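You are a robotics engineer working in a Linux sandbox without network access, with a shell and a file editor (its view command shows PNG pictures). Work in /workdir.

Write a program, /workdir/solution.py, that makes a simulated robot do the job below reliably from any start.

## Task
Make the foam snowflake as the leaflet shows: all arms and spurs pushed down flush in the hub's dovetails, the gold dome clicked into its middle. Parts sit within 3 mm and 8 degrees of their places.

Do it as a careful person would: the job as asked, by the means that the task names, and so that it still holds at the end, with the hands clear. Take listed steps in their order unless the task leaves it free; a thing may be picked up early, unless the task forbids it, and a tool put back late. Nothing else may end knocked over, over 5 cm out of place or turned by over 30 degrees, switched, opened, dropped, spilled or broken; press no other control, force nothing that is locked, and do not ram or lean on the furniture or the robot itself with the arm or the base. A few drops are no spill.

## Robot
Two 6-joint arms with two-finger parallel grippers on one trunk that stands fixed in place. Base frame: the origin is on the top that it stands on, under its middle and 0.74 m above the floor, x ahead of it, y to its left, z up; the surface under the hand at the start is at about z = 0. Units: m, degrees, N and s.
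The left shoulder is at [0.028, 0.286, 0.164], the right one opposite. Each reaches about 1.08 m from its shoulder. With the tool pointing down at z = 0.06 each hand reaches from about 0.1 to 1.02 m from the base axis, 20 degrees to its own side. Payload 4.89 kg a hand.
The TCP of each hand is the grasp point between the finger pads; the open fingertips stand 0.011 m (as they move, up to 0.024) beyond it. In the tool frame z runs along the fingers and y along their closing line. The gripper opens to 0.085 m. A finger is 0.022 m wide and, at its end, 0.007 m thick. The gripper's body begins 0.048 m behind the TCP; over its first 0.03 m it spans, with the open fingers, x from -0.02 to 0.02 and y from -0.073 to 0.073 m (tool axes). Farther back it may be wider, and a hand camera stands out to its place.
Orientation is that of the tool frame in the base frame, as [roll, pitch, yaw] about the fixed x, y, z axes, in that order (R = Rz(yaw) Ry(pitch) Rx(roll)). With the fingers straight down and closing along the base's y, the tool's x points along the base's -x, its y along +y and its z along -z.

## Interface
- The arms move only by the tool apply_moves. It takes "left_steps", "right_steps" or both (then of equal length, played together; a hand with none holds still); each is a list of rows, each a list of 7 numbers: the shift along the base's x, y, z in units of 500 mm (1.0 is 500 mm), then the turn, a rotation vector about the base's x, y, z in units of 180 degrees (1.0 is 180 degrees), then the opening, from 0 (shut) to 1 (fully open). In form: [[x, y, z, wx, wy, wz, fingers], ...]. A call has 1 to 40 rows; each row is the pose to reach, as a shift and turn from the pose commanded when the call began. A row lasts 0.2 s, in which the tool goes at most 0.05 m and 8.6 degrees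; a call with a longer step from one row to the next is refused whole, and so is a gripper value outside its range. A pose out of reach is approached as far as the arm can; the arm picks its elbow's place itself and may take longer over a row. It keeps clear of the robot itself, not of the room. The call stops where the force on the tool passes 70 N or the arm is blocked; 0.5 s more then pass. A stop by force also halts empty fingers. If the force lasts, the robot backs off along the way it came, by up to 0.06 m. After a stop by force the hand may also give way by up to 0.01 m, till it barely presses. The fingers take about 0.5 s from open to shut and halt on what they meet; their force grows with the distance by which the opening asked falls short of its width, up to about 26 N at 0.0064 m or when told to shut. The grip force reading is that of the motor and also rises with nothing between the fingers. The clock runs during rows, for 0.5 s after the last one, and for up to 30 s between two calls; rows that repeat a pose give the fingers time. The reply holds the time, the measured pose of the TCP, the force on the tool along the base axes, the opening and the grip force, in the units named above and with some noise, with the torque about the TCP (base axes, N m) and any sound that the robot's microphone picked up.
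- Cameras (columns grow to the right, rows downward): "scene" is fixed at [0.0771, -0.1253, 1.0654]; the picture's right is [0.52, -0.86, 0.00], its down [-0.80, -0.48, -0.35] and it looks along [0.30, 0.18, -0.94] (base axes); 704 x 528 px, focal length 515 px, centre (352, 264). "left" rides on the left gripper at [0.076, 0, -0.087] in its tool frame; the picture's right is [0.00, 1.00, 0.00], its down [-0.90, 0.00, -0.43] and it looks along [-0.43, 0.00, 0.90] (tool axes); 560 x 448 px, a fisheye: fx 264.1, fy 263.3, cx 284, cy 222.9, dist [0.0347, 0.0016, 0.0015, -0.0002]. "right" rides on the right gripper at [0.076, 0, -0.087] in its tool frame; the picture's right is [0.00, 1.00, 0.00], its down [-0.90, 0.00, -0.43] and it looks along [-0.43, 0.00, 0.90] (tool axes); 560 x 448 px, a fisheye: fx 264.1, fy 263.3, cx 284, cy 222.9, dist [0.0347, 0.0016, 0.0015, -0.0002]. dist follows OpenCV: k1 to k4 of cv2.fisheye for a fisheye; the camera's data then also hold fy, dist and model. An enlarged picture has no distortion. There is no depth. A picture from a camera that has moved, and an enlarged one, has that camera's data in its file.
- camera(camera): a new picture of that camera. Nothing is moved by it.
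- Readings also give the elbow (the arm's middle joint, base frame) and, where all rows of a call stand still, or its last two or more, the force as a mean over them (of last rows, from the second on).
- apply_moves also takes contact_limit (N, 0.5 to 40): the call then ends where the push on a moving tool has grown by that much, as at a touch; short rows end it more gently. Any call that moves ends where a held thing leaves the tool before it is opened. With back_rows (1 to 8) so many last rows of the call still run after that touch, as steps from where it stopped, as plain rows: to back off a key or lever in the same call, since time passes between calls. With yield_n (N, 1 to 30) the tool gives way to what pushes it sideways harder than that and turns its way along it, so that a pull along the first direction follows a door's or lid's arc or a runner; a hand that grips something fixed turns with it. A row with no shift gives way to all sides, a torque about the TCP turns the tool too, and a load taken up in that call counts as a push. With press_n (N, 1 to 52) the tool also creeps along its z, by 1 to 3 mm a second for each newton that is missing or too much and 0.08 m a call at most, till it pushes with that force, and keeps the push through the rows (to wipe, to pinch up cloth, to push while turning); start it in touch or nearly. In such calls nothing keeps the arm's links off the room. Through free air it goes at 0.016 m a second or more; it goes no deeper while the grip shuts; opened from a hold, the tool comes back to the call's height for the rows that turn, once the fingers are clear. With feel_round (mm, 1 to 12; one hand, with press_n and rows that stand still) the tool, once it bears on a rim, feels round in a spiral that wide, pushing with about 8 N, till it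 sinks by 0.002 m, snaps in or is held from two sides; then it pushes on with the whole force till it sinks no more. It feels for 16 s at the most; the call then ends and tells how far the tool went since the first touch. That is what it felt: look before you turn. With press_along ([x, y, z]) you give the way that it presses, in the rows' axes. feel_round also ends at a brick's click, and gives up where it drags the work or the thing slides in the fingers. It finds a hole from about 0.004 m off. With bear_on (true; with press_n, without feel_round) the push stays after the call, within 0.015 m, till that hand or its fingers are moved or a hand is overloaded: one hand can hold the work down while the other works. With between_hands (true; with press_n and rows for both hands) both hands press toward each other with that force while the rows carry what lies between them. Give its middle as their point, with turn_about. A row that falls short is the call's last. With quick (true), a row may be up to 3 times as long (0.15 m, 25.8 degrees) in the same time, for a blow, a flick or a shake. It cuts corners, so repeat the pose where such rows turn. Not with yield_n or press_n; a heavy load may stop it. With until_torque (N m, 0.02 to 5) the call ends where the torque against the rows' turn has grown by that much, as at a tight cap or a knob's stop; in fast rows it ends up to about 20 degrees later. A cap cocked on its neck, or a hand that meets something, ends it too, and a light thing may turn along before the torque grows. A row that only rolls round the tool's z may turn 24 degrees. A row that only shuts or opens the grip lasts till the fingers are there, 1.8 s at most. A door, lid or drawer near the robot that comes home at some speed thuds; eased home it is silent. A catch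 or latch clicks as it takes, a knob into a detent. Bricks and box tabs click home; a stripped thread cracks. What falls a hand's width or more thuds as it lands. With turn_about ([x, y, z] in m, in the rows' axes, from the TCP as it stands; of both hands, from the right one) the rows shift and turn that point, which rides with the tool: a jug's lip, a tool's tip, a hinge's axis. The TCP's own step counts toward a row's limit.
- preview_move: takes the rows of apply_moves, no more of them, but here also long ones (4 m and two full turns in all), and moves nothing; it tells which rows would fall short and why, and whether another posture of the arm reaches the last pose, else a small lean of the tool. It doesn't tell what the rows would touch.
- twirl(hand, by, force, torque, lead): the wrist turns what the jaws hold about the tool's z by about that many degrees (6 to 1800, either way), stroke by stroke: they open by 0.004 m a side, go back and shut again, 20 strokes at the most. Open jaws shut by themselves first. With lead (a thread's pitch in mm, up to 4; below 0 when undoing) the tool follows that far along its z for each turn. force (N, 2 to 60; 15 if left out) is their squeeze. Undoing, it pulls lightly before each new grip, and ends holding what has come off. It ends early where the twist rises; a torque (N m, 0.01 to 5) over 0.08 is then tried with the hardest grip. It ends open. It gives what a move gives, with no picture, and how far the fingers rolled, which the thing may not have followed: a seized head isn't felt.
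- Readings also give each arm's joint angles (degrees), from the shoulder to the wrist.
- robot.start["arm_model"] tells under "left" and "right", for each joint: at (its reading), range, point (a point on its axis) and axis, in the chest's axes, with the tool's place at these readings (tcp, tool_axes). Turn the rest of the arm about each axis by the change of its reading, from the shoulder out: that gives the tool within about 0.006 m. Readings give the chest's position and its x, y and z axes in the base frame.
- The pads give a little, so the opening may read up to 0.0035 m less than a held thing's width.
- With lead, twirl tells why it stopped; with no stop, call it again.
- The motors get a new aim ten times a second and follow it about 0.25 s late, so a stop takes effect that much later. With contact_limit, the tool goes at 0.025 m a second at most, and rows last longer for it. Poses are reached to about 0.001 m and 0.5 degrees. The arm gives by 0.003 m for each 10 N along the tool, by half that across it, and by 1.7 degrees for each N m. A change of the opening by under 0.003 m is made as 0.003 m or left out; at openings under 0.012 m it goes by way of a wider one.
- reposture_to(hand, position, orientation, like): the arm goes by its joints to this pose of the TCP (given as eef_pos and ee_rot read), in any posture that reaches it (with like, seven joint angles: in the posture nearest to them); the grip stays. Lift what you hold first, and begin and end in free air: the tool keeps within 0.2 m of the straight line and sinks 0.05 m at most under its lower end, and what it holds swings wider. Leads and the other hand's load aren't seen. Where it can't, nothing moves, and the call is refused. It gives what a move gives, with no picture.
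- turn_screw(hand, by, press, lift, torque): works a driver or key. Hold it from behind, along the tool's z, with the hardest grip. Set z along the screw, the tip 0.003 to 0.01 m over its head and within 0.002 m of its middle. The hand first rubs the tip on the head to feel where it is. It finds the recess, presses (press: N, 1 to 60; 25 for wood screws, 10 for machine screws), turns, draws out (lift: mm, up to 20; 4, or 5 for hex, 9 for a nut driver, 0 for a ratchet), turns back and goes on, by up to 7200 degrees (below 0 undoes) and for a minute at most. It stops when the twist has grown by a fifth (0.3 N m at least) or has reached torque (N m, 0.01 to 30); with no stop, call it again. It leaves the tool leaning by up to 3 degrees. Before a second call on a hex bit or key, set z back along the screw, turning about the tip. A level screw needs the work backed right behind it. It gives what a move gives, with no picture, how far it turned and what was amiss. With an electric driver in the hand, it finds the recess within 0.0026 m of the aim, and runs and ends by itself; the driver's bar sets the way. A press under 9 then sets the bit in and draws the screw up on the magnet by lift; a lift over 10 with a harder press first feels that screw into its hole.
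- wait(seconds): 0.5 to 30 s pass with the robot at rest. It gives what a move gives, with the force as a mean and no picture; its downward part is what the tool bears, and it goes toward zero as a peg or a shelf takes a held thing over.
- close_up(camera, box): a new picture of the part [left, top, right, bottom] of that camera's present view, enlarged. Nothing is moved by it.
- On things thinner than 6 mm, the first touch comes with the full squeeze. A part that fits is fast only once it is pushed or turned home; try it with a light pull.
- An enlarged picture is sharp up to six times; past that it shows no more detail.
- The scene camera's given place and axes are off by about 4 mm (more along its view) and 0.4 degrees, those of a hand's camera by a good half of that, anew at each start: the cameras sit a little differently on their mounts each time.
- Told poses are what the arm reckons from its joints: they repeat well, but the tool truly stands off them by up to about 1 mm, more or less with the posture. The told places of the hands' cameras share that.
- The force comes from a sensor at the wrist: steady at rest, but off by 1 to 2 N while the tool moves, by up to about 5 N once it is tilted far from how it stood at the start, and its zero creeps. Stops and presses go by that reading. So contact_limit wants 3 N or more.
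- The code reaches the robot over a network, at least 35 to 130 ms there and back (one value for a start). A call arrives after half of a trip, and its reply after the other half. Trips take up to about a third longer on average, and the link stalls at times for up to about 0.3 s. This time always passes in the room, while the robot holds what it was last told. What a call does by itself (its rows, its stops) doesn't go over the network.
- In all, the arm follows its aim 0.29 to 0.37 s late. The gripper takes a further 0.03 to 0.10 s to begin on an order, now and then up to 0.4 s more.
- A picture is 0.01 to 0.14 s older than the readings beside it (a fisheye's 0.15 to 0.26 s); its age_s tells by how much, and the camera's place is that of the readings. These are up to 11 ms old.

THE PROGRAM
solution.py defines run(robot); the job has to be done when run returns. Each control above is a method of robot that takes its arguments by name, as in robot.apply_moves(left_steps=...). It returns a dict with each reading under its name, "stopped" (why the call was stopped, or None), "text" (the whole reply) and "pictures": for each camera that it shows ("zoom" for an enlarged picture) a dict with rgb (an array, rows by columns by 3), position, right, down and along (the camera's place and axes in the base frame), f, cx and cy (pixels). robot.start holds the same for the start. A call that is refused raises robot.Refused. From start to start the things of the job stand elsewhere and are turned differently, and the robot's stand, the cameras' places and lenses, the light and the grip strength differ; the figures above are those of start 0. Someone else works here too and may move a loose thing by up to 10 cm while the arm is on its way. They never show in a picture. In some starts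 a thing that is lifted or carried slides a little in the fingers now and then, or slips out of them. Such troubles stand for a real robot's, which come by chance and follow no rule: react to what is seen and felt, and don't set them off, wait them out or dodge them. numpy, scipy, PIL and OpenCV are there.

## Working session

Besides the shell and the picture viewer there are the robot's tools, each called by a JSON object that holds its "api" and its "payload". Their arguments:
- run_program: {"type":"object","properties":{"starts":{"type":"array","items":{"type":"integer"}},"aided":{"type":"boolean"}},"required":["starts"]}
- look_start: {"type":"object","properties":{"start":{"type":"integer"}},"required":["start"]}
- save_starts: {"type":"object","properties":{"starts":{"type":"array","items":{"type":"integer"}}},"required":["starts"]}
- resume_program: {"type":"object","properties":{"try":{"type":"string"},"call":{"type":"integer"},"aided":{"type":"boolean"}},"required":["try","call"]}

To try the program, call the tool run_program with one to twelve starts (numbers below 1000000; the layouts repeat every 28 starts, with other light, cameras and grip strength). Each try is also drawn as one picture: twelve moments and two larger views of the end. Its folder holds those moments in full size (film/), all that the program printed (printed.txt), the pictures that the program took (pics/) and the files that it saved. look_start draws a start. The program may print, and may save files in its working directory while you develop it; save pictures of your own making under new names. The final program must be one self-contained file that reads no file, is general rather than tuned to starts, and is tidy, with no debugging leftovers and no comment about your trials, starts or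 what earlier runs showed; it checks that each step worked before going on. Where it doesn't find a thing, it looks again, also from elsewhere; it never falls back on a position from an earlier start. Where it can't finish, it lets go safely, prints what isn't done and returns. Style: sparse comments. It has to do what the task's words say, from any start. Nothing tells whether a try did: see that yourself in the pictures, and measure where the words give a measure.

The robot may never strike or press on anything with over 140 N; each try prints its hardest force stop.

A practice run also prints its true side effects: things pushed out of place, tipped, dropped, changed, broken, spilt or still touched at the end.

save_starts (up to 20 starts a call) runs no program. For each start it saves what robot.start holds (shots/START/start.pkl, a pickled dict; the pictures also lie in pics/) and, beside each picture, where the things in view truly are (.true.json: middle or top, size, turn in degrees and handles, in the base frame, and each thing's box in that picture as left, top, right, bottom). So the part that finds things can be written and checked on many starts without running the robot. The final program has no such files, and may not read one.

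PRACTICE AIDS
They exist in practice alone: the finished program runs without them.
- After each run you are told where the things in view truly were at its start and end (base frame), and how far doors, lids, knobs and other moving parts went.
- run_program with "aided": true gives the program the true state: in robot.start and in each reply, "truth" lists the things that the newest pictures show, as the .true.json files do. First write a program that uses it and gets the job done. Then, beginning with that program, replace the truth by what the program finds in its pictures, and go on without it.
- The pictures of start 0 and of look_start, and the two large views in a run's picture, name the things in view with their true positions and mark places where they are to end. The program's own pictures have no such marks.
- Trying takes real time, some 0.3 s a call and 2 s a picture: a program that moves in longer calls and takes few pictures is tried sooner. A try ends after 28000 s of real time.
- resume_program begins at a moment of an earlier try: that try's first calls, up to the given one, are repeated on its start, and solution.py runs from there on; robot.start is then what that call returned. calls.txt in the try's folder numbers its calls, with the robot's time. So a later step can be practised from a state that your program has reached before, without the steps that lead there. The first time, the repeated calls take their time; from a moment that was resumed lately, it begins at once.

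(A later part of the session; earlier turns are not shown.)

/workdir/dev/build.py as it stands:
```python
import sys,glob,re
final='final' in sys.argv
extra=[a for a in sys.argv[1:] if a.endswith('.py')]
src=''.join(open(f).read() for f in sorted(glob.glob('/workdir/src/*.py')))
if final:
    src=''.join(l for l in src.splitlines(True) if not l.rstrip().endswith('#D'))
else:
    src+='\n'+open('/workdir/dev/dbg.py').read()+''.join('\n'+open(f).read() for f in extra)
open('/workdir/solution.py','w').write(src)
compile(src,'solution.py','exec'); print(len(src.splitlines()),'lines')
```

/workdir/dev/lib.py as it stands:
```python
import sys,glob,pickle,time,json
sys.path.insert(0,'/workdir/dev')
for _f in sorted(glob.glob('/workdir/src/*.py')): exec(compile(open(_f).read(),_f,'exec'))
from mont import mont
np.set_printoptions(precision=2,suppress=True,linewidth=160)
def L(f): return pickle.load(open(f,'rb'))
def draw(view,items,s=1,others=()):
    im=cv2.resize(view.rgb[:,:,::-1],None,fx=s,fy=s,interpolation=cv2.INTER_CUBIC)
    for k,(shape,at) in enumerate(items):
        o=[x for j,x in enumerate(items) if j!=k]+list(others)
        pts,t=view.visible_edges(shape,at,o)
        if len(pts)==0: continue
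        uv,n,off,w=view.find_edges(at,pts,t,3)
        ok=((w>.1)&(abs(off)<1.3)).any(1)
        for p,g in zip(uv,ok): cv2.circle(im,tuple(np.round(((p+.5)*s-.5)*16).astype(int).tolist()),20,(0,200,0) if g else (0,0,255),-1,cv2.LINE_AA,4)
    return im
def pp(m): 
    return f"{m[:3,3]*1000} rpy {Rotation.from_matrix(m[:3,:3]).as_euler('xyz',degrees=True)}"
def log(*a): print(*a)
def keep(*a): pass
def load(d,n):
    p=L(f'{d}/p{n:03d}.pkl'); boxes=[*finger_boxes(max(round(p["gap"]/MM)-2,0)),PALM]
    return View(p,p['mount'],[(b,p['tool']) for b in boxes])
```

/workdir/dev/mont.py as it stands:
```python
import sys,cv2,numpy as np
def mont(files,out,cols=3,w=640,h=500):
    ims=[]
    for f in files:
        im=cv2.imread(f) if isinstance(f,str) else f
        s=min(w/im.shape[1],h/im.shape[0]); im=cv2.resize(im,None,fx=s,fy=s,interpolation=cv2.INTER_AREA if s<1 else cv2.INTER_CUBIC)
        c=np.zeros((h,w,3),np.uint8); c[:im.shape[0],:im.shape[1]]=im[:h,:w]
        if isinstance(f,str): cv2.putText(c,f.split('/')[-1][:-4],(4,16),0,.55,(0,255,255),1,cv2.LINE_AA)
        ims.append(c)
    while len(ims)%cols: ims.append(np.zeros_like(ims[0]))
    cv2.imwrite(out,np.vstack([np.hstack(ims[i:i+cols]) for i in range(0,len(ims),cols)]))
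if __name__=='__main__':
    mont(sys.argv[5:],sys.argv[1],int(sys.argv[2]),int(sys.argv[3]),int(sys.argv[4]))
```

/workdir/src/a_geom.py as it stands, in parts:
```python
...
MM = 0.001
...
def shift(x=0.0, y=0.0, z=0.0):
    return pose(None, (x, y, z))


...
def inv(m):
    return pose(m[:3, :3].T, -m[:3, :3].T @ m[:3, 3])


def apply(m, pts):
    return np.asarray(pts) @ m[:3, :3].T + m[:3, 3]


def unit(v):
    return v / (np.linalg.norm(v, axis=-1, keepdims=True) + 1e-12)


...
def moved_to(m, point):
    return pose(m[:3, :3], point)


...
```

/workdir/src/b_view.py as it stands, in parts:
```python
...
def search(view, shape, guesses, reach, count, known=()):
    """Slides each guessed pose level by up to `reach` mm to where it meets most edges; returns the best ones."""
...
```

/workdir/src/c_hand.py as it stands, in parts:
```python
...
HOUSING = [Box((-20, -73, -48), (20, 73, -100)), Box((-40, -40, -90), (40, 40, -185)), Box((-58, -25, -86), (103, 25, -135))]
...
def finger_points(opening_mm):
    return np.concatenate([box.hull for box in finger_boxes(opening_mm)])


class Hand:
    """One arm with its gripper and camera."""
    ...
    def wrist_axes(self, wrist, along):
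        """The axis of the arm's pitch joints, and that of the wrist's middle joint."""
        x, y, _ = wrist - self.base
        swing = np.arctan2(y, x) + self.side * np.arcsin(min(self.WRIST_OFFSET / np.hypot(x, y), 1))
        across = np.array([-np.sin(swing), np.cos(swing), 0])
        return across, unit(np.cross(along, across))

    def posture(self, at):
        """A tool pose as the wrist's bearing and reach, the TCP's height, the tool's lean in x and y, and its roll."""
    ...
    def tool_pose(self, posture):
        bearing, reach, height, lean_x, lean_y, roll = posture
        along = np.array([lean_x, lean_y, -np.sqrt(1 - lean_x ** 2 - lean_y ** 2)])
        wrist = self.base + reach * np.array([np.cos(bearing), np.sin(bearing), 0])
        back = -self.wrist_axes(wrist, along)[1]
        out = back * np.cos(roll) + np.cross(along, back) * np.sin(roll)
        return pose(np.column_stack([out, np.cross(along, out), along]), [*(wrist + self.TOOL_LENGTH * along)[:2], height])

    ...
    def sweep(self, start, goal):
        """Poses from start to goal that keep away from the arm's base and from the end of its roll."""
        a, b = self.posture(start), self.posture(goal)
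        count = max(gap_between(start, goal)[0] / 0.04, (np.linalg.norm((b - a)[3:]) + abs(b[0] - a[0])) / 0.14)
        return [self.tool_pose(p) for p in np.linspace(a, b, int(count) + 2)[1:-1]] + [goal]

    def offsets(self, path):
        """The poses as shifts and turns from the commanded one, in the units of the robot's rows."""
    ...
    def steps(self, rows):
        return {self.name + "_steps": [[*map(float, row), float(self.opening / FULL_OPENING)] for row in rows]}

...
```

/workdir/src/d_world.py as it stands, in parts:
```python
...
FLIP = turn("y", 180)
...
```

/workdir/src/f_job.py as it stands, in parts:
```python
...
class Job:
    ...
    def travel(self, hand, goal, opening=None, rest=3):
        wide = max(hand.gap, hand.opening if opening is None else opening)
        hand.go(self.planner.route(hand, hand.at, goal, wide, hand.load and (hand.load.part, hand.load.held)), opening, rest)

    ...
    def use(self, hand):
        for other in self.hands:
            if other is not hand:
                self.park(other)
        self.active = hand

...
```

```bash
cd /workdir; python dev/sum.py runs/015_start* | cut -c1-700; df -h . | tail -1
```

```text
015_start10 t 689 Fmax 7 load 0.58/0.76 hub 0.80/0.88 again 0.14/0.93
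   rS10 rS6 lS8 lS> lS0 (pv) (pv) (pv) (pv) (pv) (pv) (pv) (pv) (pv) (pv) rS> * rS2 rS2 (pv) (pv) (pv) (pv) (pv) rS> rS4 lA9 * lA3 * lA1 * rA5 * (pv) (pv) (pv) (pv) lA> * lA7 lA7 (pv) (pv) (pv) (pv) (pv) (pv) (pv) (pv) (pv) (pv) (pv) (pv) (pv) (pv) (pv) (pv) (pv) (pv) (pv) (pv) (pv) (pv) (pv) (pv) (pv) 
   !!541 line 566: no arm is to be had
   rA11 rD12 * ~snap
015_start14 t 2422 Fmax 3 load 0.72/0.84 hub 0.82/0.91 again 0.88/1.00
   rS6 * rS10 rS2 rS4 lS8 rS>F rS>F rS>F rS>F rS>F rS>F rS>F rS>F rS>F rS>F rS>F rS>F rS>F * rS>F rS>F rS>F rS>F rS>F rS>F * rS>F rS>F rS>F rS>F rS>F rS>F rS>F rS>F rS>F rS>F * rS>F rS>F rS>F rS>F * rS>F rS>F * rS>F rS>F * rS>F rS>F rS>F rS>F rS>F rS>F rS>F rS>F * rS>F rS>F rS>F rS>F rS>F rS>F rS>F rS>F * rS>F rS>F rS>F rS>F rS>F rS>F rS>F rS>F * rS>F rS>F * rS>F rS>F * rS>F rS>F rS>F rS>F rS>F rS>F rS>F rS>F rS>F rS>F * rS>F rS>F rS>F rS>F rS>F rS>F rS>F rS>F rS>F rS>F rS>F rS>F rS>F rS>F rS>F rS>F rS>F rS>F rS>F rS>F rS>F rS>F rS>F rS>F * rS>F rS>F rS>F rS>F rS>F rS>F * rS>F rS>F rS>F rS>F rS>F rS>F rS>F rS>F rS>F rS>F * rS>F rS>F * rS>F rS>F rS>F rS>F rS>F rS>F rS>F rS>F * rS>F rS>F rS>F 
015_start16 t 2658 Fmax 2 load 0.60/0.82 hub 0.83/0.89 again 0.83/1.00
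   rS6 * * * 
   !!130 line 137: the spur does not sit in the hub
   rS4 rS2 rS0 lS>F lS> lS10 lS>F lS>F lS>F lS>F * lS>F lS>F lS>F lS>F * lS>F lS>F lS>F lS>F * lS>F lS>F lS>F lS>F lS>F lS>F lS>F lS>F lS>F lS>F * lS>F lS>F lS>F lS>F lS>F lS>F lS>F lS>F lS>F lS>F lS>F lS>F lS>F lS>F * lS>F lS>F lS>F lS>F lS>F lS>F lS>F lS>F lS>F lS>F * lS>F lS>F lS>F lS>F lS>F lS>F lS>F lS>F lS>F lS>F lS>F lS>F lS>F lS>F lS>F lS>F lS>F lS>F lS>F lS>F * lS>F lS>F lS>F lS>F lS>F lS>F lS>F lS>F lS>F lS>F lS>F lS>F * lS>F lS>F lS>F lS>F lS>F lS>F lS>F lS>F lS>F lS>F * lS>F lS>F lS>F lS>F lS>F lS>F lS>F lS>F lS>F lS>F lS>F lS>F lS>F lS>F lS>F lS>F * lS>F lS>F lS>F lS>F lS>F lS>F lS>F lS>F lS>F lS>F lS>F lS>F lS>F lS>F lS>F lS>F lS>F lS>F lS>F lS>F lS>F lS>F lS>F lS>F lS>F lS>F l
015_start2 t 489 Fmax 4 load 0.76/0.84 hub 0.81/0.89 again 0.18/0.98
   rS10 
   !!82 line 99: the spur is not between the fingers
   lS6 lS2 rS10 rS8 rS4 (pv) (pv) (pv) (pv) (pv) (pv) (pv) (pv) (pv) (pv) (pv) (pv) (pv) (pv) (pv) (pv) (pv) (pv) (pv) (pv) (pv) lS>F (pv) (pv) (pv) (pv) (pv) (pv) (pv) (pv) (pv) (pv) (pv) (pv) (pv) (pv) (pv) (pv) (pv) (pv) (pv) (pv) (pv) (pv) (pv) (pv) (pv) 
   !!275 line 368: no spur is to be had
   lS>F (pv) (pv) (pv) (pv) (pv) (pv) (pv) (pv) (pv) (pv) (pv) (pv) (pv) (pv) (pv) (pv) (pv) (pv) (pv) (pv) (pv) (pv) (pv) (pv) (pv) 
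   !!332 line 465: no spur is to be had
   lS>F (pv) (pv) (pv) (pv) (pv) (pv) (pv) (pv) (pv) (pv) (pv) (pv) (pv) (pv) (pv) (pv) (pv) (pv) (pv) (pv) (pv) (pv) (pv) (pv) (pv) 
   !!384 line 559: no spur is to be had
   lS>F (pv) (pv) (pv) (pv) (pv) (pv) (pv) (pv) (pv) (pv) (pv) (pv) (pv) (pv) (pv) (pv) (pv) (pv) (pv) (pv) (pv) (pv) (pv) (pv) (pv) 
   !!432 line 654: no spur is to be had
   lS>F (pv) (pv) (pv) (pv) (pv) (pv) (pv) (pv) (pv) (pv) (pv) (pv) (pv) (pv) (pv) (pv) (pv) (pv) (pv) (pv) (pv) (pv) (pv) (pv) (pv) 
   !!480 line 751: no spur is to be had
  
015_start25 t 542 Fmax 3 load 0.67/0.87 hub 0.82/0.91 again 0.86/0.99
   lS8 lS0 rS4 lS10 lA> lS> lS2 (pv) (pv) (pv) (pv) (pv) (pv) (pv) (pv) (pv) (pv) (pv) (pv) (pv) (pv) (pv) (pv) (pv) (pv) (pv) (pv) (pv) (pv) (pv) (pv) (pv) lA> (pv) (pv) (pv) (pv) (pv) (pv) (pv) (pv) (pv) (pv) (pv) (pv) (pv) (pv) (pv) (pv) (pv) (pv) (pv) (pv) (pv) (pv) (pv) (pv) (pv) 
   !!330 line 383: no spur is to be had
   (pv) (pv) (pv) (pv) (pv) (pv) (pv) (pv) (pv) (pv) (pv) lS> 
   !!407 line 494: the fingers met something on their way down
   
   !!414 line 497: the arm fell short
   (pv) (pv) (pv) (pv) (pv) lS> 
   !!474 line 603: the fingers met something on their way down
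   
   !!482 line 606: the arm fell short
   lS> 
   !!537 line 705: the fingers met something on their way down
  
015_start9 t 2632 Fmax 4 load 0.65/0.82 hub 0.82/0.87 again 0.83/1.00
   rS10 lS8 lS6 lS2 rS4 rS>F rS>F rS>F rS>F rS>F * rS>F rS>F (pv) rS>F rS>F rS>F (pv) rS>F rS>F rS>F (pv) rS>F * rS>F rS>F (pv) rS>F rS>F rS>F (pv) rS>F rS>F rS>F * (pv) rS>F rS>F rS>F (pv) rS>F rS>F rS>F (pv) rS>F * rS>F rS>F (pv) rS>F rS>F rS>F (pv) rS>F rS>F rS>F (pv) rS>F rS>F rS>F (pv) rS>F rS>F rS>F (pv) rS>F rS>F rS>F (pv) rS>F * rS>F rS>F * (pv) rS>F rS>F rS>F (pv) rS>F rS>F rS>F (pv) rS>F rS>F rS>F (pv) rS>F rS>F rS>F (pv) rS>F rS>F rS>F (pv) rS>F rS>F rS>F (pv) rS>F rS>F rS>F * (pv) rS>F * rS>F rS>F (pv) rS>F rS>F rS>F (pv) rS>F rS>F rS>F (pv) rS>F rS>F rS>F (pv) rS>F rS>F rS>F (pv) rS>F rS>F rS>F * (pv) rS>F rS>F rS>F * (pv) rS>F rS>F rS>F (pv) rS>F rS>F rS>F (pv) rS>F rS>F rS>F (
/dev/vda        252G  3.7G   78G   5% /
```

```bash
cd /workdir && n=$(grep -n "PLAN.*None" runs/015_start9/log.txt | head -1 | cut -d: -f1); sed -n "$n,+50p" runs/015_start9/log.txt | cut -c1-220; grep PLAN runs/015_start9/log.txt | sed -n 5,14p | cut -c1-220
```

```text
 230 PLAN right spur [ 201.27 -297.05    8.74] rpy [90.38 -5.2  94.31] slot None lean 32 roll 90 [ 245.7  -289.75   20.  ] rpy [90.  0.  0.]
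 235    mv r [ 186.6 -250.6   87.9] err [-0.39 -0.11  0.22  0.15  0.02  0.14] F [ 0.1 -0.5 -1.8] gap 44.8 
 235    pic 63 r (560, 560)
 235    again spur [-0.26 -0.48 -0.69] rpy [-0.48 -0.04  0.62] TRUE [ 201. -297.    8.] yaw 94 tilt 90 seen-true [-0.39 -0.33  0.38] 0.93
 236    mv r [ 190.5 -265.9   62.8] err [-0.53 -0.   -0.47  0.03  0.13  0.07] F [ 0.  -0.8 -2.2] gap 33.6 
 239    mv r [ 196.2 -281.5   37. ] err [ 0.31 -0.22  0.2  -0.07  0.13  0.07] F [ 0.4 -0.9 -1.5] gap 33.6 
 240    mv r [ 196.2 -281.4   37.1] err [ 0.27 -0.24  0.06 -0.07  0.13  0.07] F [ 0.3 -0.4 -0.9] gap 12.5 
 242    mv r [ 195.9 -281.4   87. ] err [ 0.2   0.06  0.1  -0.07  0.13  0.07] F [ 0.1 -0.9 -2.3] gap 12.5 
 246    mv r [ 277.9 -286.7   86.6] err [-0.41 -0.33  0.22  0.12  0.08 -0.17] F [ 0.5 -0.3  1.3] gap 12.5 
 250    mv r [ 277.6 -286.4   46.8] err [-0.05 -0.03  0.19  0.18 -0.03 -0.24] F [1.  0.5 1. ] gap 12.5 
 252    mv r [ 277.6 -286.4   46.7] err [-0.1  -0.02  0.27  0.18 -0.03 -0.24] F [0.8 0.4 1.4] gap 28.4 
 253    mv r [ 297.9 -281.3   75.2] err [ 0.22  0.16 -0.09  0.18 -0.03 -0.24] F [0.3 0.  1.2] gap 28.4 
 255    mv r [ 297.9 -281.2   75.2] err [ 0.22  0.26 -0.1   0.18 -0.03 -0.24] F [0.  0.1 1.1] gap 50.4 
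 255 PLAN right spur [ 258.7  -289.75   20.  ] rpy [90.  0.  0.] slot None lean 25 roll 158 [ 247.44 -256.25   27.13] rpy [158.   0.  30.]
 261    mv r [ 258.9 -261.6   92. ] err [-0.09 -0.2   0.21  0.02  0.2   0.18] F [ 0.3 -1.  -1.1] gap 68.5 
 261    pic 64 r (560, 560)
 261    again spur [ 0.65 -1.33  4.94] rpy [0.67 6.47 5.47] TRUE [ 259. -293.   20.] yaw 7 tilt 90 seen-true [ 0.21 -0.22 -0.09] 1.00
 261 PLAN right spur [ 259.21 -293.22   19.91] rpy [90.06 -5.43  6.5 ] slot None lean 7 roll 90 [ 258.7  -302.75   20.  ] rpy [90.  0. 90.]
 265    mv r [ 274.  -291.5  101.6] err [ 0.01  0.12  0.06 -0.03  0.23 -0.08] F [ 0.3  0.1 -0.2] gap 45.6 
 265    pic 65 r (560, 560)
 265    again spur [-0.03  0.3   0.1 ] rpy [-0.04  0.03 -0.01] TRUE [ 259. -293.   20.] yaw 7 tilt 90 seen-true [ 0.16 -0.32  0.2 ] 0.83
 267    mv r [ 270.4 -292.    72.2] err [ 0.17  0.05 -0.04 -0.08  0.22 -0.06] F [0.7 0.  1. ] gap 34.4 
 269    mv r [ 267.  -292.6   42.8] err [ 0.23 -0.17 -0.43 -0.08  0.22 -0.06] F [ 0.  -0.4  0.8] gap 34.4 
 271    mv r [ 267.4 -292.5   43.3] err [-0.12 -0.11 -0.98 -0.08  0.22 -0.06] F [ 0.  -0.1  3.5] gap 12.0 
 272    mv r [ 267.6 -292.4   92. ] err [-0.48 -0.04  0.29 -0.08  0.22 -0.06] F [ 0.1 -0.3  1. ] gap 12.0 
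 276    mv r [ 258.5 -279.3   82.7] err [-0.03  0.2  -0.41 -0.    0.1  -0.  ] F [-0.1 -0.2 -0.7] gap 12.0 
 279    mv r [ 258.5 -279.3   42.4] err [-0.09  0.2  -0.11 -0.    0.1  -0.  ] F [ 0.3 -0.1 -0.7] gap 12.0 
 281    mv r [ 258.5 -279.3   42.3] err [-0.12  0.2  -0.02 -0.    0.1  -0.  ] F [ 0.3 -0.2 -0.5] gap 28.4 
 282    mv r [ 258.6 -272.1   76.5] err [-0.05  0.1   0.03  0.1   0.1  -0.  ] F [ 0.2 -0.2 -0.7] gap 28.4 
 284    mv r [ 258.6 -272.1   76.4] err [-0.07  0.1   0.13 -0.    0.1  -0.  ] F [ 0.1 -0.2 -0.5] gap 50.4 
 284 PLAN right spur [ 258.7  -289.75   20.  ] rpy [90.  0. 90.] slot None lean 25 roll 22 [ 265.7  -289.75   27.13] rpy [22.  0.  0.]
 291    mv r [ 286.9 -290.1   92.2] err [-0.04 -0.35  0.01 -0.06  0.1  -0.09] F [0.5 0.5 0.8] gap 68.5 
 291    pic 66 r (560, 560)
 291    again spur [-0.87 -1.21  0.68] rpy [-0.11  0.09  5.49] TRUE [ 259. -291.   20.] yaw 90 tilt 90 seen-true [0.36 0.31 0.04] 1.00
 291 PLAN right spur [ 259.36 -290.69   20.04] rpy [89.88 -5.49 90.09] slot None lean 7 roll 90 [ 245.7  -289.75   20.  ] rpy [90.  0.  0.]
 295    mv r [ 258.9 -275.3  101.3] err [-0.62  0.27  0.44 -0.03  0.09  0.06] F [ 0.9  0.4 -0.4] gap 45.2 
 295    pic 67 r (560, 560)
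 295    again spur [-0.02  0.03 -0.15] rpy [ 0.24 -0.   -0.16] TRUE [ 259. -291.   20.] yaw 90 tilt 90 seen-true [0.21 0.29 0.03] 0.83
 297    mv r [ 259.2 -279.5   72.1] err [ 0.37  0.09 -0.1   0.2  -0.07  0.11] F [ 0.   0.1 -0.2] gap 34.4 
 299    mv r [ 259.4 -283.    42.1] err [ 0.36 -0.16  0.11  0.1  -0.07  0.11] F [ 0.3 -0.1  0. ] gap 34.4 
 301    mv r [ 259.4 -283.    42.4] err [ 0.4  -0.16 -0.19  0.1   0.03  0.11] F [-0.2  0.1  1.1] gap 12.0 
 302    mv r [ 259.3 -283.    91.8] err [ 0.33 -0.06  0.4   0.1   0.03  0.11] F [ 0.2  0.  -0.3] gap 12.0 
 306    mv r [ 268.6 -289.4   81.7] err [-0.13  0.35 -0.16  0.1   0.   -0.  ] F [ 0.9 -0.6  0.7] gap 12.0 
 310    mv r [ 268.2 -289.7   41.5] err [ 0.22  0.05  0.12  0.1   0.   -0.  ] F [ 0.2 -0.2  1. ] gap 12.0 stopped in row 15 (right hand): the force on the tool changed by as much as was asked; the
 311    mv r [ 268.2 -289.7   41.5] err [0. 0. 0. 0. 0. 0.] F [ 0.6 -0.1  0.8] gap 28.4 
 313    mv r [ 275.  -289.6   76.3] err [ 0.58  0.04 -0.45  0.    0.    0.  ] F [0.  0.  0.1] gap 28.4 
 314    mv r [ 275.  -289.6   76.2] err [ 0.56  0.04 -0.36  0.    0.    0.  ] F [-0.1  0.2  0.1] gap 50.4 
 314 PLAN right spur [ 258.7  -289.75   20.  ] rpy [90.  0.  0.] slot None lean 25 roll 158 [ 247.44 -256.25   27.13] rpy [158.   0.  30.]
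 321    mv r [ 258.6 -261.8   92.3] err [ 0.22  0.1   0.02 -0.06  0.   -0.09] F [-0.4 -1.  -1.3] gap 68.5 
 321    pic 68 r (560, 560)
 321    again spur [-0.6  -1.05  0.07] rpy [0.14 0.24 5.44] TRUE [ 258. -290.   20.] yaw 0 tilt 90 seen-true [0.05 0.23 0.18] 1.00
 200 PLAN right spur [174.72  80.82  10.  ] rpy [  0.     0.   116.44] slot 4 lean 0 roll 0 
 230 PLAN right spur [ 201.27 -297.05    8.74] rpy [90.38 -5.2  94.31] slot None lean 32 roll 90 [ 245.7  -289.75   20.  ] rpy [90.  0.  0.]
 255 PLAN right spur [ 258.7  -289.75   20.  ] rpy [90.  0.  0.] slot None lean 25 roll 158 [ 247.44 -256.25   27.13] rpy [158.   0.  30.]
 261 PLAN right spur [ 259.21 -293.22   19.91] rpy [90.06 -5.43  6.5 ] slot None lean 7 roll 90 [ 258.7  -302.75   20.  ] rpy [90.  0. 90.]
 284 PLAN right spur [ 258.7  -289.75   20.  ] rpy [90.  0. 90.] slot None lean 25 roll 22 [ 265.7  -289.75   27.13] rpy [22.  0.  0.]
 291 PLAN right spur [ 259.36 -290.69   20.04] rpy [89.88 -5.49 90.09] slot None lean 7 roll 90 [ 245.7  -289.75   20.  ] rpy [90.  0.  0.]
 314 PLAN right spur [ 258.7  -289.75   20.  ] rpy [90.  0.  0.] slot None lean 25 roll 158 [ 247.44 -256.25   27.13] rpy [158.   0.  30.]
 321 PLAN right spur [ 258.05 -289.77   20.18] rpy [90.11 -5.44  0.24] slot None lean 7 roll 90 [ 252.2  -301.01   20.  ] rpy [90.  0. 60.]
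 344 PLAN right spur [ 258.7  -289.75   20.  ] rpy [90.  0. 60.] slot None lean 12 roll 90 [ 245.7  -289.75   20.  ] rpy [90.  0.  0.]
 366 PLAN right spur [ 258.7  -289.75   20.  ] rpy [90.  0.  0.] slot None lean 25 roll 158 [ 247.44 -256.25   27.13] rpy [158.   0.  30.]
```

```bash
cd /workdir && grep -h preview runs/015_start{2,10,25,9}/log.txt | cut -c6- | sed -E 's/[0-9]+\.?[0-9]*/N/g' | sort | uniq -c | sort -rn | cut -c1-420 | head -30
```

```text
     68 preview left left hand would fall short: row N, N (row N: the arm would meet the robot's body; short by N m and N degrees; another posture of the arm reaches the last pose)
     53 preview left left hand would fall short: row N, N, N (row N: the arm would meet the robot's body; short by N m and N degrees; another posture of the arm reaches the last pose)
     52 preview right right hand would fall short: row N (row N: the arm would meet the robot's body; short by N m and N degrees; another posture of the arm reaches the last pose)
     41 preview left left hand would fall short: row N (row N: the arm would meet the robot's body; short by N m and N degrees; another posture of the arm reaches the last pose)
     19 preview left left hand would fall short: row N, N, N, N (row N: the arm would meet the robot's body; short by N m and N degrees; another posture of the arm reaches the last pose)
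     17 preview left left hand would fall short: row N, N, N, N, N (row N: the arm would meet the robot's body; short by N m and N degrees; another posture of the arm reaches the last pose)
     14 preview left left hand would fall short: row N, N, N, N, N, N, N (row N: the arm would meet the robot's body; short by N m and N degrees; another posture of the arm reaches the last pose)
      8 preview right right hand would fall short: row N, N (row N: the arm would meet the robot's body; short by N m and N degrees; another posture of the arm reaches the last pose)
      8 preview left left hand would fall short: row N, N, N, N, N, N, N, N, N, N, N, N, N, N, N, N, N, N, N, N (row N: the arm would meet the robot's body; short by N m and N degrees; another posture of the arm reaches the last pose)
      8 preview left left hand would fall short: row N, N, N, N, N, N, N, N (row N: the arm would meet the robot's body; short by N m and N degrees; another posture of the arm reaches the last pose)
      4 preview left left hand would fall short: row N, N, N, N, N, N, N, N, N, N, N (row N: the arm would meet the robot's body; short by N m and N degrees; another posture of the arm reaches the last pose)
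      4 preview left left hand would fall short: row N, N, N, N, N, N (row N: the arm would meet the robot's body; short by N m and N degrees; another posture of the arm reaches the last pose)
      2 preview left left hand would fall short: row N, N, N, N, N, N, N, N, N, N, N, N (row N: the arm would meet the robot's body; short by N m and N degrees; another posture of the arm reaches the last pose)
      2 preview left left hand would fall short: row N, N, N (row N: the arm would meet the robot's body; short by N m and N degrees; no clear posture reaches the last pose from here; it does with the tool turned by [N, N, N] degrees about the base axes)
      1 preview left left hand would fall short: row N, N, N, N, N, N, N, N, N, N, N, N, N, N, N, N, N, N, N (row N: the arm would meet the robot's body; short by N m and N degrees; another posture of the arm reaches the last pose)
```

```bash
cd /workdir && sed -n 94,137p runs/015_start16/log.txt | cut -c1-200; echo; sed -n 484,498p runs/015_start25/log.txt | cut -c1-330
```

```text
  88    mv r [303.6  31.1  89.9] err [ 0.19 -0.03 -0.39  0.12  0.06  0.26] F [ 0.4  0.1 -0.3] gap 9.7 
  89    mv r [303.5  31.1  73.3] err [ 0.14 -0.12  0.21  0.12  0.06  0.26] F [-0.3  0.3 -0.2] gap 9.7 
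  89    pic 33 r (560, 560)
  89    load [-0.07  0.37  0.32] rpy [-0.19 -0.11 -0.15] TRUE [308.  31.  57.] yaw 180 tilt 0 seen-true [ 0.35 -0.32 -0.66] 0.92
  89    hub [376.81  29.61  21.51] rpy [ 0.01  0.18 -0.17] TRUE [377.  30.  22.] yaw -90 tilt 0 seen-true [-0.19 -0.39 -0.49] 0.89
  90    mv r [303.5  29.9  60.5] err [ 0.58  0.3   0.18  0.08 -0.03 -0.21] F [-0.2  0.5  0. ] gap 9.7 
  90    pic 34 r (560, 560)
  90    load [0.04 0.08 0.12] rpy [-0.01 -0.02 -0.04] TRUE [308.  30.  44.] yaw -180 tilt 0 seen-true [ 0.32 -0.52 -0.34] 0.99
  90    hub [376.9   29.59  21.62] rpy [-0.01  0.18 -0.15] TRUE [377.  30.  22.] yaw -90 tilt 0 seen-true [-0.1  -0.41 -0.38] 0.90
  90    error [ 0.1   0.05  0.   -0.02 -0.01 -0.05]
  93    mv r [303.6  30.1  55.3] err [ 0.57  0.14 -0.12  0.01 -0.04 -0.16] F [ 0.2  0.1 -0.5] gap 9.7 
  96    mv r [303.1  29.8  38.7] err [ 0.13  0.44 -0.62  0.01  0.06 -0.16] F [-0.4  0.4  0.4] gap 9.7 
  96    pic 35 r (560, 560)
  96    load [-0.1  -0.02  0.02] rpy [ 0.01 -0.19 -0.02] TRUE [308.  30.  22.] yaw -180 tilt 0 seen-true [ 0.04 -0.62 -0.07] 0.95
  96    hub [377.04  29.52  21.64] rpy [ 0.01  0.14 -0.16] TRUE [377.  30.  22.] yaw -90 tilt 0 seen-true [ 0.04 -0.48 -0.36] 0.86
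  96    in [-0.1   0.3   0.08] rpy [ 0.02 -0.18  0.16]
  98    mv r [303.2  29.6  37.9] err [ 0.23  0.64  0.18  0.01  0.06 -0.16] F [ 0.   0.3 -0.2] gap 23.8 
  99    mv r [303.   29.8  73. ] err [-0.    0.56  0.08  0.01  0.06 -0.16] F [-0.3  0.  -1.1] gap 23.8 
 101    mv r [303.   29.9  73.1] err [-0.    0.46 -0.02  0.01  0.06 -0.16] F [-0.4  0.2 -1.2] gap 49.5 
 101    pic 36 r (560, 560)
 101    hub [376.83  29.34  21.75] rpy [ 0.01  0.19 -0.17] TRUE [377.  30.  22.] yaw -90 tilt 0 seen-true [-0.17 -0.66 -0.25] 0.89
 101    seat 6 [ 0.04 -0.03  1.26] rpy [-1.21  3.26  0.41] TRUE [308.  30.  22.] yaw -180 tilt 0 seen-true [-0.29 -0.51  0.5 ] 0.88
 102    mv r [319.2  29.5  86.5] err [ 0.36  0.01 -0.23 -0.2  -0.1  -0.  ] F [-0.7  0.4 -0.6] gap 0.0 
 107    mv r [319.2  29.8  56.2] err [  0.36  -0.29 -13.93  -0.2    0.    -0.  ] F [-0.1 -0.6  1.5] gap 0.0 stopped in row 21 (right hand): the force on the tool changed by as much as was asked; the
 108    mv r [318.1  29.3  95.8] err [-0.74  0.2   0.47  0.3   0.   -0.  ] F [ 0.2  0.5 -0.6] gap 0.0 
 110    mv r [318.1  29.4  96.1] err [-0.74  0.1   0.17  0.3   0.   -0.  ] F [ 0.   0.7 -1. ] gap 50.3 
 110    pic 37 r (560, 560)
 110    hub [376.8   29.42  22.  ] rpy [-0.01  0.16 -0.16] TRUE [377.  30.  22.] yaw -90 tilt 0 seen-true [-0.2  -0.58 -0.  ] 0.88
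 110    seat 6 [ 0.16 -0.15  1.12] rpy [-2.29  3.17  0.28] TRUE [308.  30.  22.] yaw -180 tilt 0 seen-true [-0.44 -0.3   0.58] 0.85
 112    mv r [317.8  29.4  85.8] err [-0.99  0.18  0.68  0.3   0.   -0.  ] F [-0.2  0.3 -0.4] gap 0.0 
 117    mv r [318.   29.   56.3] err [ -0.79   0.58 -13.82  -0.     0.1   -0.  ] F [0.  0.6 1.6] gap 0.0 stopped in row 22 (right hand): the force on the tool changed by as much as was asked; the
 118    mv r [319.4  29.6  95.9] err [ 0.61 -0.01  0.58  0.1   0.1  -0.  ] F [ 0.3  0.4 -0.6] gap 0.0 
 120    mv r [319.4  29.7  96. ] err [ 0.61 -0.11  0.48  0.1   0.1  -0.  ] F [ 0.2  0.2 -0.6] gap 49.9 
 120    pic 38 r (560, 560)
 120    hub [376.81  29.49  21.81] rpy [-0.    0.14 -0.17] TRUE [377.  30.  22.] yaw -90 tilt 0 seen-true [-0.19 -0.51 -0.19] 0.88
 120    seat 6 [0.31 0.07 0.85] rpy [-0.62  3.05  0.37] TRUE [308.  30.  22.] yaw -180 tilt 0 seen-true [-0.59 -0.47  0.14] 0.89
 121    mv r [319.4  29.7  85.7] err [ 0.61 -0.04  0.58  0.1   0.1  -0.  ] F [-0.6  0.3 -0.4] gap 0.0 
 127    mv r [319.7  29.9  56.4] err [  0.91  -0.24 -14.12   0.1    0.1   -0.  ] F [ 0.4 -0.1  1.1] gap 0.0 stopped in row 23 (right hand): the force on the tool changed by as much as was asked; the
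 128    mv r [318.1  29.3  96. ] err [-0.69  0.36  0.28  0.2   0.1  -0.  ] F [ 0.   0.3 -0.8] gap 0.0 
 130    mv r [318.1  29.3  96.1] err [-0.69  0.36  0.18  0.1   0.1  -0.  ] F [-0.2 -0.1 -0.9] gap 50.3 
 130    pic 39 r (560, 560)
 130    hub [377.02  29.44  21.86] rpy [-0.    0.15 -0.16] TRUE [377.  30.  22.] yaw -90 tilt 0 seen-true [ 0.02 -0.56 -0.14] 0.88
 130    seat 6 [0.27 0.23 0.91] rpy [0.53 3.02 0.35] TRUE [308.  30.  22.] yaw -180 tilt 0 seen-true [-0.33 -0.68  0.26] 0.88
 130 SETBACK the spur does not sit in the hub

 393 preview left left hand would fall short: row 14 (row 14: the arm would meet the robot's body; short by 0.006 m and 0.0 degrees; another posture of the arm reaches the last pose)
 393 preview left left hand would fall short: row 8 (row 8: the arm would meet the robot's body; short by 0.004 m and 0.0 degrees; another posture of the arm reaches the last pose)
 393 preview left left hand would fall short: row 14 (row 14: the arm would meet the robot's body; short by 0.004 m and 0.0 degrees; another posture of the arm reaches the last pose)
 393 preview left left hand would fall short: row 8 (row 8: the arm would meet the robot's body; short by 0.008 m and 0.0 degrees; another posture of the arm reaches the last pose)
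 393 PLAN left spur [175.31 405.52  22.  ] rpy [ 0.    0.   95.82] slot None lean 48 roll 0 [403.85 349.41  22.  ] rpy [ 0.  0. 60.]
 404    mv l [181.3 340.2  84. ] err [ 0.35 -0.66  0.05 -0.21 -0.    0.01] F [ 3.  -0.7  0.5] gap 45.2 
 404    pic 139 l (560, 560)
 404    again spur [ 0.9  -0.22  0.12] rpy [-0.15  0.22 -0.08] TRUE [176. 407.  22.] yaw 96 tilt 0 seen-true [-0.54 -0.56  0.07] 0.96
 406    mv l [179.8 363.1  63.7] err [-0.03 -0.01 -0.03 -0.25  0.   -0.04] F [ 2.2 -0.3  0.8] gap 30.4 
 407    mv l [178.7 371.1  56.1] err [ -0.27  -0.3  -18.94  -0.18   0.    -0.11] F [ 1.8 -0.9  0.6] gap 30.4 
 407 SETBACK the fingers met something on their way down
 409    mv l [181.8 336.   88.3] err [  0.35  -0.27 -18.83   0.     0.     0.  ] F [ 2.7 -1.4  0. ] gap 30.4 
 414    mv l [378.6 115.8 262.6] err [ -1.75 -13.51 -12.6    0.    -0.1    0.1 ] F [ 0.1 -1.2 -0.1] gap 85.2 
 414 SETBACK the arm fell short
 415    mv l [379.1 114.9 265.2] err [-0.51 -0.9  -0.6  -0.    0.1   0.  ] F [-0.2 -0.9  0.2] gap 85.2 
```

```bash
cd /workdir && python -c "
import pickle,pprint,numpy as np
s=pickle.load(open('shots/25/start.pkl','rb'))
for j in s['arm_model']['left']['joints'] if isinstance(s['arm_model']['left'],dict) and 'joints' in s['arm_model']['left'] else [s['arm_model']['left']]: print(j)
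print({k:v for k,v in s['arm_model']['left'].items() if k!='joints'})
print(s['left_joint angles'], s['left_eef_pos'])
"; ls runs/015_start25/film; grep -n -i "short" runs/015_start25/calls.txt | tail -5 | cut -c1-300; tail -3 runs/015_start25/calls.txt | cut -c1-300
```

```text
{'at': [-19.77, -17.41, 0.0, 104.3, 86.9, 90.02, -19.78], 'range': [[-170.0, 170.0], [-95.0, 112.0], [0.0, 0.0], [2.0, 164.0], [-66.0, 273.0], [-170.0, 170.0], [-175.0, 175.0]], 'point': [[0.06, 0.42, 0.0], [0.1067, 0.2901, 0.0], [0.1067, 0.2901, 0.0], [-0.0573, 0.3704, 0.4056], [0.311, 0.5028, 0.4269], [0.354, 0.3833, 0.4269], [0.4481, 0.4171, 0.3269]], 'axis': [[0.0, 0.0, -1.0], [-0.3382, 0.9411, 0.0], [0.0, 0.0, 0.0], [-0.3382, 0.9411, 0.0], [0.3382, -0.9411, 0.0], [0.9411, 0.3382, 0.0003], [-0.0002, -0.0004, 1.0]], 'slides': [False, False, False, False, False, False, False], 'tcp': [0.4481, 0.4172, 0.1849], 'tool_axes': [[-1.0, 0.0002, -0.0002], [0.0002, 1.0, 0.0004], [0.0002, 0.0004, -1.0]]}
{'at': [-19.77, -17.41, 0.0, 104.3, 86.9, 90.02, -19.78], 'range': [[-170.0, 170.0], [-95.0, 112.0], [0.0, 0.0], [2.0, 164.0], [-66.0, 273.0], [-170.0, 170.0], [-175.0, 175.0]], 'point': [[0.06, 0.42, 0.0], [0.1067, 0.2901, 0.0], [0.1067, 0.2901, 0.0], [-0.0573, 0.3704, 0.4056], [0.311, 0.5028, 0.4269], [0.354, 0.3833, 0.4269], [0.4481, 0.4171, 0.3269]], 'axis': [[0.0, 0.0, -1.0], [-0.3382, 0.9411, 0.0], [0.0, 0.0, 0.0], [-0.3382, 0.9411, 0.0], [0.3382, -0.9411, 0.0], [0.9411, 0.3382, 0.0003], [-0.0002, -0.0004, 1.0]], 'slides': [False, False, False, False, False, False, False], 'tcp': [0.4481, 0.4172, 0.1849], 'tool_axes': [[-1.0, 0.0002, -0.0002], [0.0002, 1.0, 0.0004], [0.0002, 0.0004, -1.0]]}
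[-19.8, -17.4, 0.0, 104.3, 86.9, 90.0, -19.8] [0.448, 0.4172, 0.3487]
00_0s.png
01_27s.png
02_52s.png
03_77s.png
04_101s.png
05_132s.png
06_177s.png
07_224s.png
08_290s.png
09_361s.png
10_452s.png
11_542s.png
490 536.7 s apply_moves
491 538.4 s apply_moves
492 542.4 s apply_moves
```

View /workdir/runs/015_start25/film.png

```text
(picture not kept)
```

```bash
cd /workdir && cat > dev/x_reach.py <<'E'
def run(robot):
    job = Job(robot); rng = np.random.default_rng(0); out = []
    for hand in job.hands:
        job.use(hand)
        job.travel(hand, shift(0.48, 0.40 * hand.side, 0.25) @ FLIP, 0.03)
        t0 = time.time()
        for i in range(160):
            b = np.radians(rng.uniform(-75, 25)) * hand.side; rad = np.array([np.cos(b), np.sin(b), 0])
            lean = np.radians(rng.uniform(0, 55)); d = b + np.radians(rng.uniform(-100, 100))
            z = rng.uniform(0.02, 0.1); roll = rng.uniform(-2.8, 2.8)
            lx, ly = -np.sin(lean) * np.cos(d), -np.sin(lean) * np.sin(d)
            at = hand.tool_pose([b, 0.3, z, lx, ly, roll]); 
            far = moved_to(at, hand.base + 0.42 * rad + [0, 0, z]); near = moved_to(at, hand.base + 0.04 * rad + [0, 0, z])
            path = hand.sweep(hand.at, far)[::-3][::-1] + [near]
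            try: text = robot.preview_move(**hand.steps(hand.offsets(path)))['text']
            except robot.Refused as e: text = 'refused ' + str(e)
            out.append(dict(side=hand.side, far=far, near=near, n=len(path), text=text))
        print(time.time() - t0, out[-1]['text'])
    pickle.dump(out, open('reach.pkl', 'wb'))
E
python dev/build.py dev/x_reach.py
```

```text
1523 lines
```

{"api": "run_program", "payload": {"starts": [25], "aided": true}}

```text
start 25: the program ran to its end; ended at 32 s after 325 calls; force stops 0; side effects: none; picture: runs/016_start25/film.png
truly, at the start (base frame, m): snowflake arm middle [0.24, 0.401, 0.022], turned 91.0 degrees; snowflake spur middle [0.176, 0.407, 0.022], turned 96.0 degrees; snowflake arm middle [0.204, -0.212, 0.022], turned 3.0 degrees; snowflake spur middle [0.128, -0.062, 0.01], turned 121.0 degrees; snowflake arm middle [0.36, 0.471, 0.022], turned 74.0 degrees; snowflake spur middle [0.15, 0.251, 0.01], turned -119.0 degrees; snowflake arm middle [0.199, 0.085, 0.022], turned -169.0 degrees; snowflake spur middle [0.433, 0.128, 0.022], turned -59.0 degrees; snowflake arm middle [0.418, 0.259, 0.022], turned -15.0 degrees; snowflake spur middle [0.245, 0.253, 0.022], turned 33.0 degrees; snowflake arm middle [0.442, -0.214, 0.022], turned -151.0 degrees; snowflake spur middle [0.322, -0.183, 0.022], turned -152.0 degrees; centre dome middle [0.483, -0.124, 0.028], turned 88.0 degrees; snowflake leaflet middle [0.586, 0.13, 0.145], turned -90.0 degrees; snowflake kit board middle [0.429, 0.13, 0.012], turned -90.0 degrees; snowflake hub middle [0.327, 0.13, 0.022], turned -90.0 degrees
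truly, at the end (base frame, m): snowflake arm middle [0.24, 0.401, 0.022], turned 91.0 degrees; snowflake spur middle [0.176, 0.407, 0.022], turned 96.0 degrees; snowflake arm middle [0.204, -0.212, 0.022], turned 3.0 degrees; snowflake spur middle [0.128, -0.062, 0.01], turned 121.0 degrees; snowflake arm middle [0.36, 0.471, 0.022], turned 74.0 degrees; snowflake spur middle [0.15, 0.251, 0.01], turned -119.0 degrees; snowflake arm middle [0.199, 0.085, 0.022], turned -169.0 degrees; snowflake spur middle [0.433, 0.128, 0.022], turned -59.0 degrees; snowflake arm middle [0.418, 0.259, 0.022], turned -15.0 degrees; snowflake spur middle [0.245, 0.253, 0.022], turned 33.0 degrees; snowflake arm middle [0.442, -0.214, 0.022], turned -151.0 degrees; snowflake spur middle [0.322, -0.183, 0.022], turned -152.0 degrees; centre dome middle [0.483, -0.124, 0.028], turned 88.0 degrees; snowflake leaflet middle [0.586, 0.13, 0.145], turned -90.0 degrees; snowflake kit board middle [0.429, 0.13, 0.012], turned -90.0 degrees; snowflake hub middle [0.327, 0.13, 0.022], turned -90.0 degrees
56.595536947250366 right hand would fall short: row 10 (row 10: the arm would meet the robot's body; short by 0.123 m and 0.0 degrees; no clear posture reaches the last pose from here)
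58.37714719772339 left hand would fall short: row 7 (row 7: the arm would meet the robot's body; short by 0.197 m and 0.0 degrees; no clear posture reaches the last pose from here)
```

```bash
cd /workdir && cat > dev/t10.py <<'E'
from lib import *
import re,collections
D=L('runs/016_start25/reach.pkl')
H={1:Hand(None,'left',{"left_ee_rot":[180,0,180],"left_eef_pos":[.4,0,.3]}),-1:Hand(None,'right',{"right_ee_rot":[180,0,180],"right_eef_pos":[.4,0,.3]})}
B=[]; why=collections.Counter()
for d in D:
    m=re.search(r'\(row (\d+): (.*?); short by ([\d.]+) m and ([\d.]+)',d['text'])
    if not m: why[d['text'][:60]]+=1; continue
    why[(m[2],int(m[1])==d['n'])]+=1
    if int(m[1])==d['n'] and float(m[4])<.5:
        B.append((d['side'],shift(*(unit(d['far'][:3,3]-d['near'][:3,3])*float(m[3])))@d['near'],m[2]))
def seg(p,a,b):
    t=np.clip((p-a)@(b-a)/((b-a)@(b-a)),0,1); return np.linalg.norm(p-a-t[:,None]*(b-a),axis=1)
def links(h,at):
    wrist=at[:3,3]-h.TOOL_LENGTH*at[:3,2]; across,ahead=h.wrist_axes(wrist,at[:3,2]); out=h.side*across
    knee=wrist-.1*ahead; hub=h.base+[0,0,.164]; sh=hub-.138*out
    v=knee-(hub-.134*out); d=np.linalg.norm(v); a=(.425**2-.392**2+d*d)/(2*d)
    elbow=sh+a*v/d+np.sqrt(max(.425**2-a*a,0))*np.cross(v/d,across)
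    return wrist,ahead,knee,out,hub,sh,elbow
def pairs(h,at):
    wrist,ahead,knee,out,hub,sh,elbow=links(h,at); ls=lambda a,b:np.linspace(a,b,12); z=at[:3,2]
    body={'col':(hub-[0,0,.1],hub+[0,0,.02],.06),'sh':(sh-.02*out,sh+.1*out,.06),'up':(sh,sh+(elbow-sh)*.4/.425,.05)}
    mov={'w1':(ls(knee+.147*out,knee+.007*out),.04),'w2':(ls(knee-.01*ahead,knee+.11*ahead),.04),'w3':(ls(wrist-.02*z,wrist+.1*z),.04),
      'grip':(apply(at,HOUSING[1].hull),0),'palm':(apply(at,HOUSING[0].hull),0),'cam':(apply(at,HOUSING[2].hull),0),'fing':(apply(at,finger_points(30)),0)}
    return {(k,j):seg(p,a,b).min()-r-s for k,(p,r) in mov.items() for j,(a,b,s) in body.items()}
if __name__=='__main__':
    print(why); R=collections.defaultdict(list)
    for s,at,w in B:
        p=pairs(H[s],at); k=min(p,key=p.get); R[(w[-12:],k)].append((p[k]*1000,H[s].posture(at)[1]))
    for k,v in R.items(): v=np.array(v); print(k,len(v),'clear',np.percentile(v[:,0],[0,10,50,90,100]).round(0),'reach',np.percentile(v[:,1],[0,50,100]).round(3))
E
python dev/t10.py
```

```text
Counter({("the arm would meet the robot's body", True): 314, ('joint 6 at its end (1 is at the shoulder)', True): 3, ('joint 6 at its end (1 is at the shoulder)', False): 2, ("the arm would meet the robot's body", False): 1})
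("robot's body", ('w1', 'col')) 41 clear [37. 38. 39. 41. 42.] reach [0.22 0.24 0.26]
("robot's body", ('cam', 'sh')) 107 clear [-7.  4. 14. 33. 43.] reach [0.2  0.24 0.31]
("robot's body", ('w2', 'up')) 18 clear [ 36.  37.  40.  42. 180.] reach [0.26 0.27 0.43]
("robot's body", ('palm', 'sh')) 115 clear [ 1.  7. 17. 28. 39.] reach [0.18 0.25 0.31]
("robot's body", ('fing', 'col')) 15 clear [20. 26. 41. 47. 47.] reach [0.27 0.29 0.33]
('he shoulder)', ('palm', 'sh')) 1 clear [27. 27. 27. 27. 27.] reach [0.28 0.28 0.28]
("robot's body", ('cam', 'col')) 2 clear [13. 13. 13. 14. 14.] reach [0.23 0.23 0.23]
("robot's body", ('fing', 'sh')) 2 clear [23. 23. 26. 28. 28.] reach [0.29 0.3  0.31]
('he shoulder)', ('cam', 'sh')) 2 clear [ 63.  71. 103. 135. 142.] reach [0.28 0.32 0.35]
("robot's body", ('palm', 'col')) 14 clear [17. 21. 29. 36. 41.] reach [0.22 0.26 0.28]
```

```bash
cd /workdir && cat > dev/t11.py <<'E'
from t10 import *
from scipy.optimize import least_squares
S=[]
for s,at,w in B:
    if 'body' not in w: continue
    wrist,ahead,knee,out,hub,sh,elbow=links(H[s],at); p=pairs(H[s],at)
    body=[(hub-[0,0,.1],hub+[0,0,.02],.06),(sh-.02*out,sh+.1*out,.06),(sh,sh+(elbow-sh)*.4/.425,.05)]
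    S.append((at,body,min(v for k,v in p.items() if k[0][0]=='w')))
def clear(x,detail=False):
    x=np.asarray(x)*MM
    P=np.array([[x[0],0,x[1]],[0,0,x[3]],[0,0,x[5]],[0,x[7],x[8]],[0,-x[7],x[8]],[0,0,x[10]]]); r=np.array([x[2],x[4],x[6],x[9],x[9],x[11]])
    o=[]
    for at,body,w in S:
        c=np.r_[np.min([seg(apply(at,P),a,b)-s-r for a,b,s in body],0),w]-.04
        o.append(c if detail else c.min())
    return np.array(o)*1000
x0=np.array([76,-100,30,-110,40,-70,35,45,-50,15,0,20.])
r=least_squares(lambda x:np.r_[clear(x),(x-x0)*.05],x0,loss='soft_l1',f_scale=2,diff_step=1e-3,x_scale=10)
print(r.x); c=clear(r.x,True); print(np.percentile(c.min(1),[0,2,10,50,90,98,100]))
for k in range(7): v=c.min(1)[c.argmin(1)==k]; print(k,len(v),v.size and np.percentile(v,[0,50,100]))
E
python dev/t11.py
```

```text
[  38.65 -236.24   35.3  -249.02   87.01  -76.01   44.83   52.08  -76.1     4.43    6.02   27.78]
[-25.23 -17.67  -8.1   -0.51   8.81  23.39 140.26]
0 0 0
1 0 0
2 69 [-22.12  -0.55  29.93]
3 27 [-11.84  -0.13   3.91]
4 26 [-12.24   0.16   6.76]
5 74 [-25.23   0.52  11.04]
6 118 [ -3.71  -1.01 140.26]
```

```bash
cd /workdir && cat > dev/t11.py <<'E'
from t10 import *
from scipy.optimize import least_squares
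S=[]
for s,at,w in B:
    if 'body' not in w: continue
    wrist,ahead,knee,out,hub,sh,elbow=links(H[s],at); p=pairs(H[s],at)
    if min(p.values())>.06: continue
    body=[(hub-[0,0,.1],hub+[0,0,.02],.06),(sh-.02*out,sh+.1*out,.06),(sh,sh+(elbow-sh)*.4/.425,.05)]
    S.append((at,body,min(v for k,v in p.items() if k[0][0]=='w')))
# in the tool frame: nearest body-surface point + 40 mm margin = a point on the true gripper's surface
pts=[]
for at,body,w in S:
    if w<.043: continue
    cloud=apply(at,np.r_[np.linspace([0,0,-.14],[0,0,.01],30),np.linspace([.076,0,-.12],[.076,0,-.09],4)])
    best=None
    for a,b,s in body:
        t=np.clip((cloud-a)@(b-a)/((b-a)@(b-a)),0,1); q=a+t[:,None]*(b-a); d=np.linalg.norm(cloud-q,axis=1)-s; i=d.argmin()
        if best is None or d[i]<best[0]: best=(d[i],cloud[i]+unit(q[i]-cloud[i])*(d[i]-.04),i)
    pts.append(apply(inv(at),best[1])*1000)
pts=np.array(pts); im=np.full((800,1500,3),255,np.uint8)
for p in pts:
    for k,(u,v) in enumerate([(p[0],p[2]),(p[1],p[2]),(p[0],p[1]-70)]): cv2.circle(im,(int(200+k*500+u*2.5),int(600+v*2.5)),3,(0,0,200),-1)
for k in range(3):
    for g in range(-150,151,50):
        cv2.line(im,(int(200+k*500+g*2.5),0),(int(200+k*500+g*2.5),800),(200,200,200) if g else (0,0,0),1) if abs(g)<=100 else 0
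        cv2.line(im,(0,int(600+g*2.5)),(1500,int(600+g*2.5)),(200,200,200) if g else (0,0,0),1)
cv2.imwrite('/tmp/m.png',im)
E
python dev/t11.py
```

```text
(no output)
```

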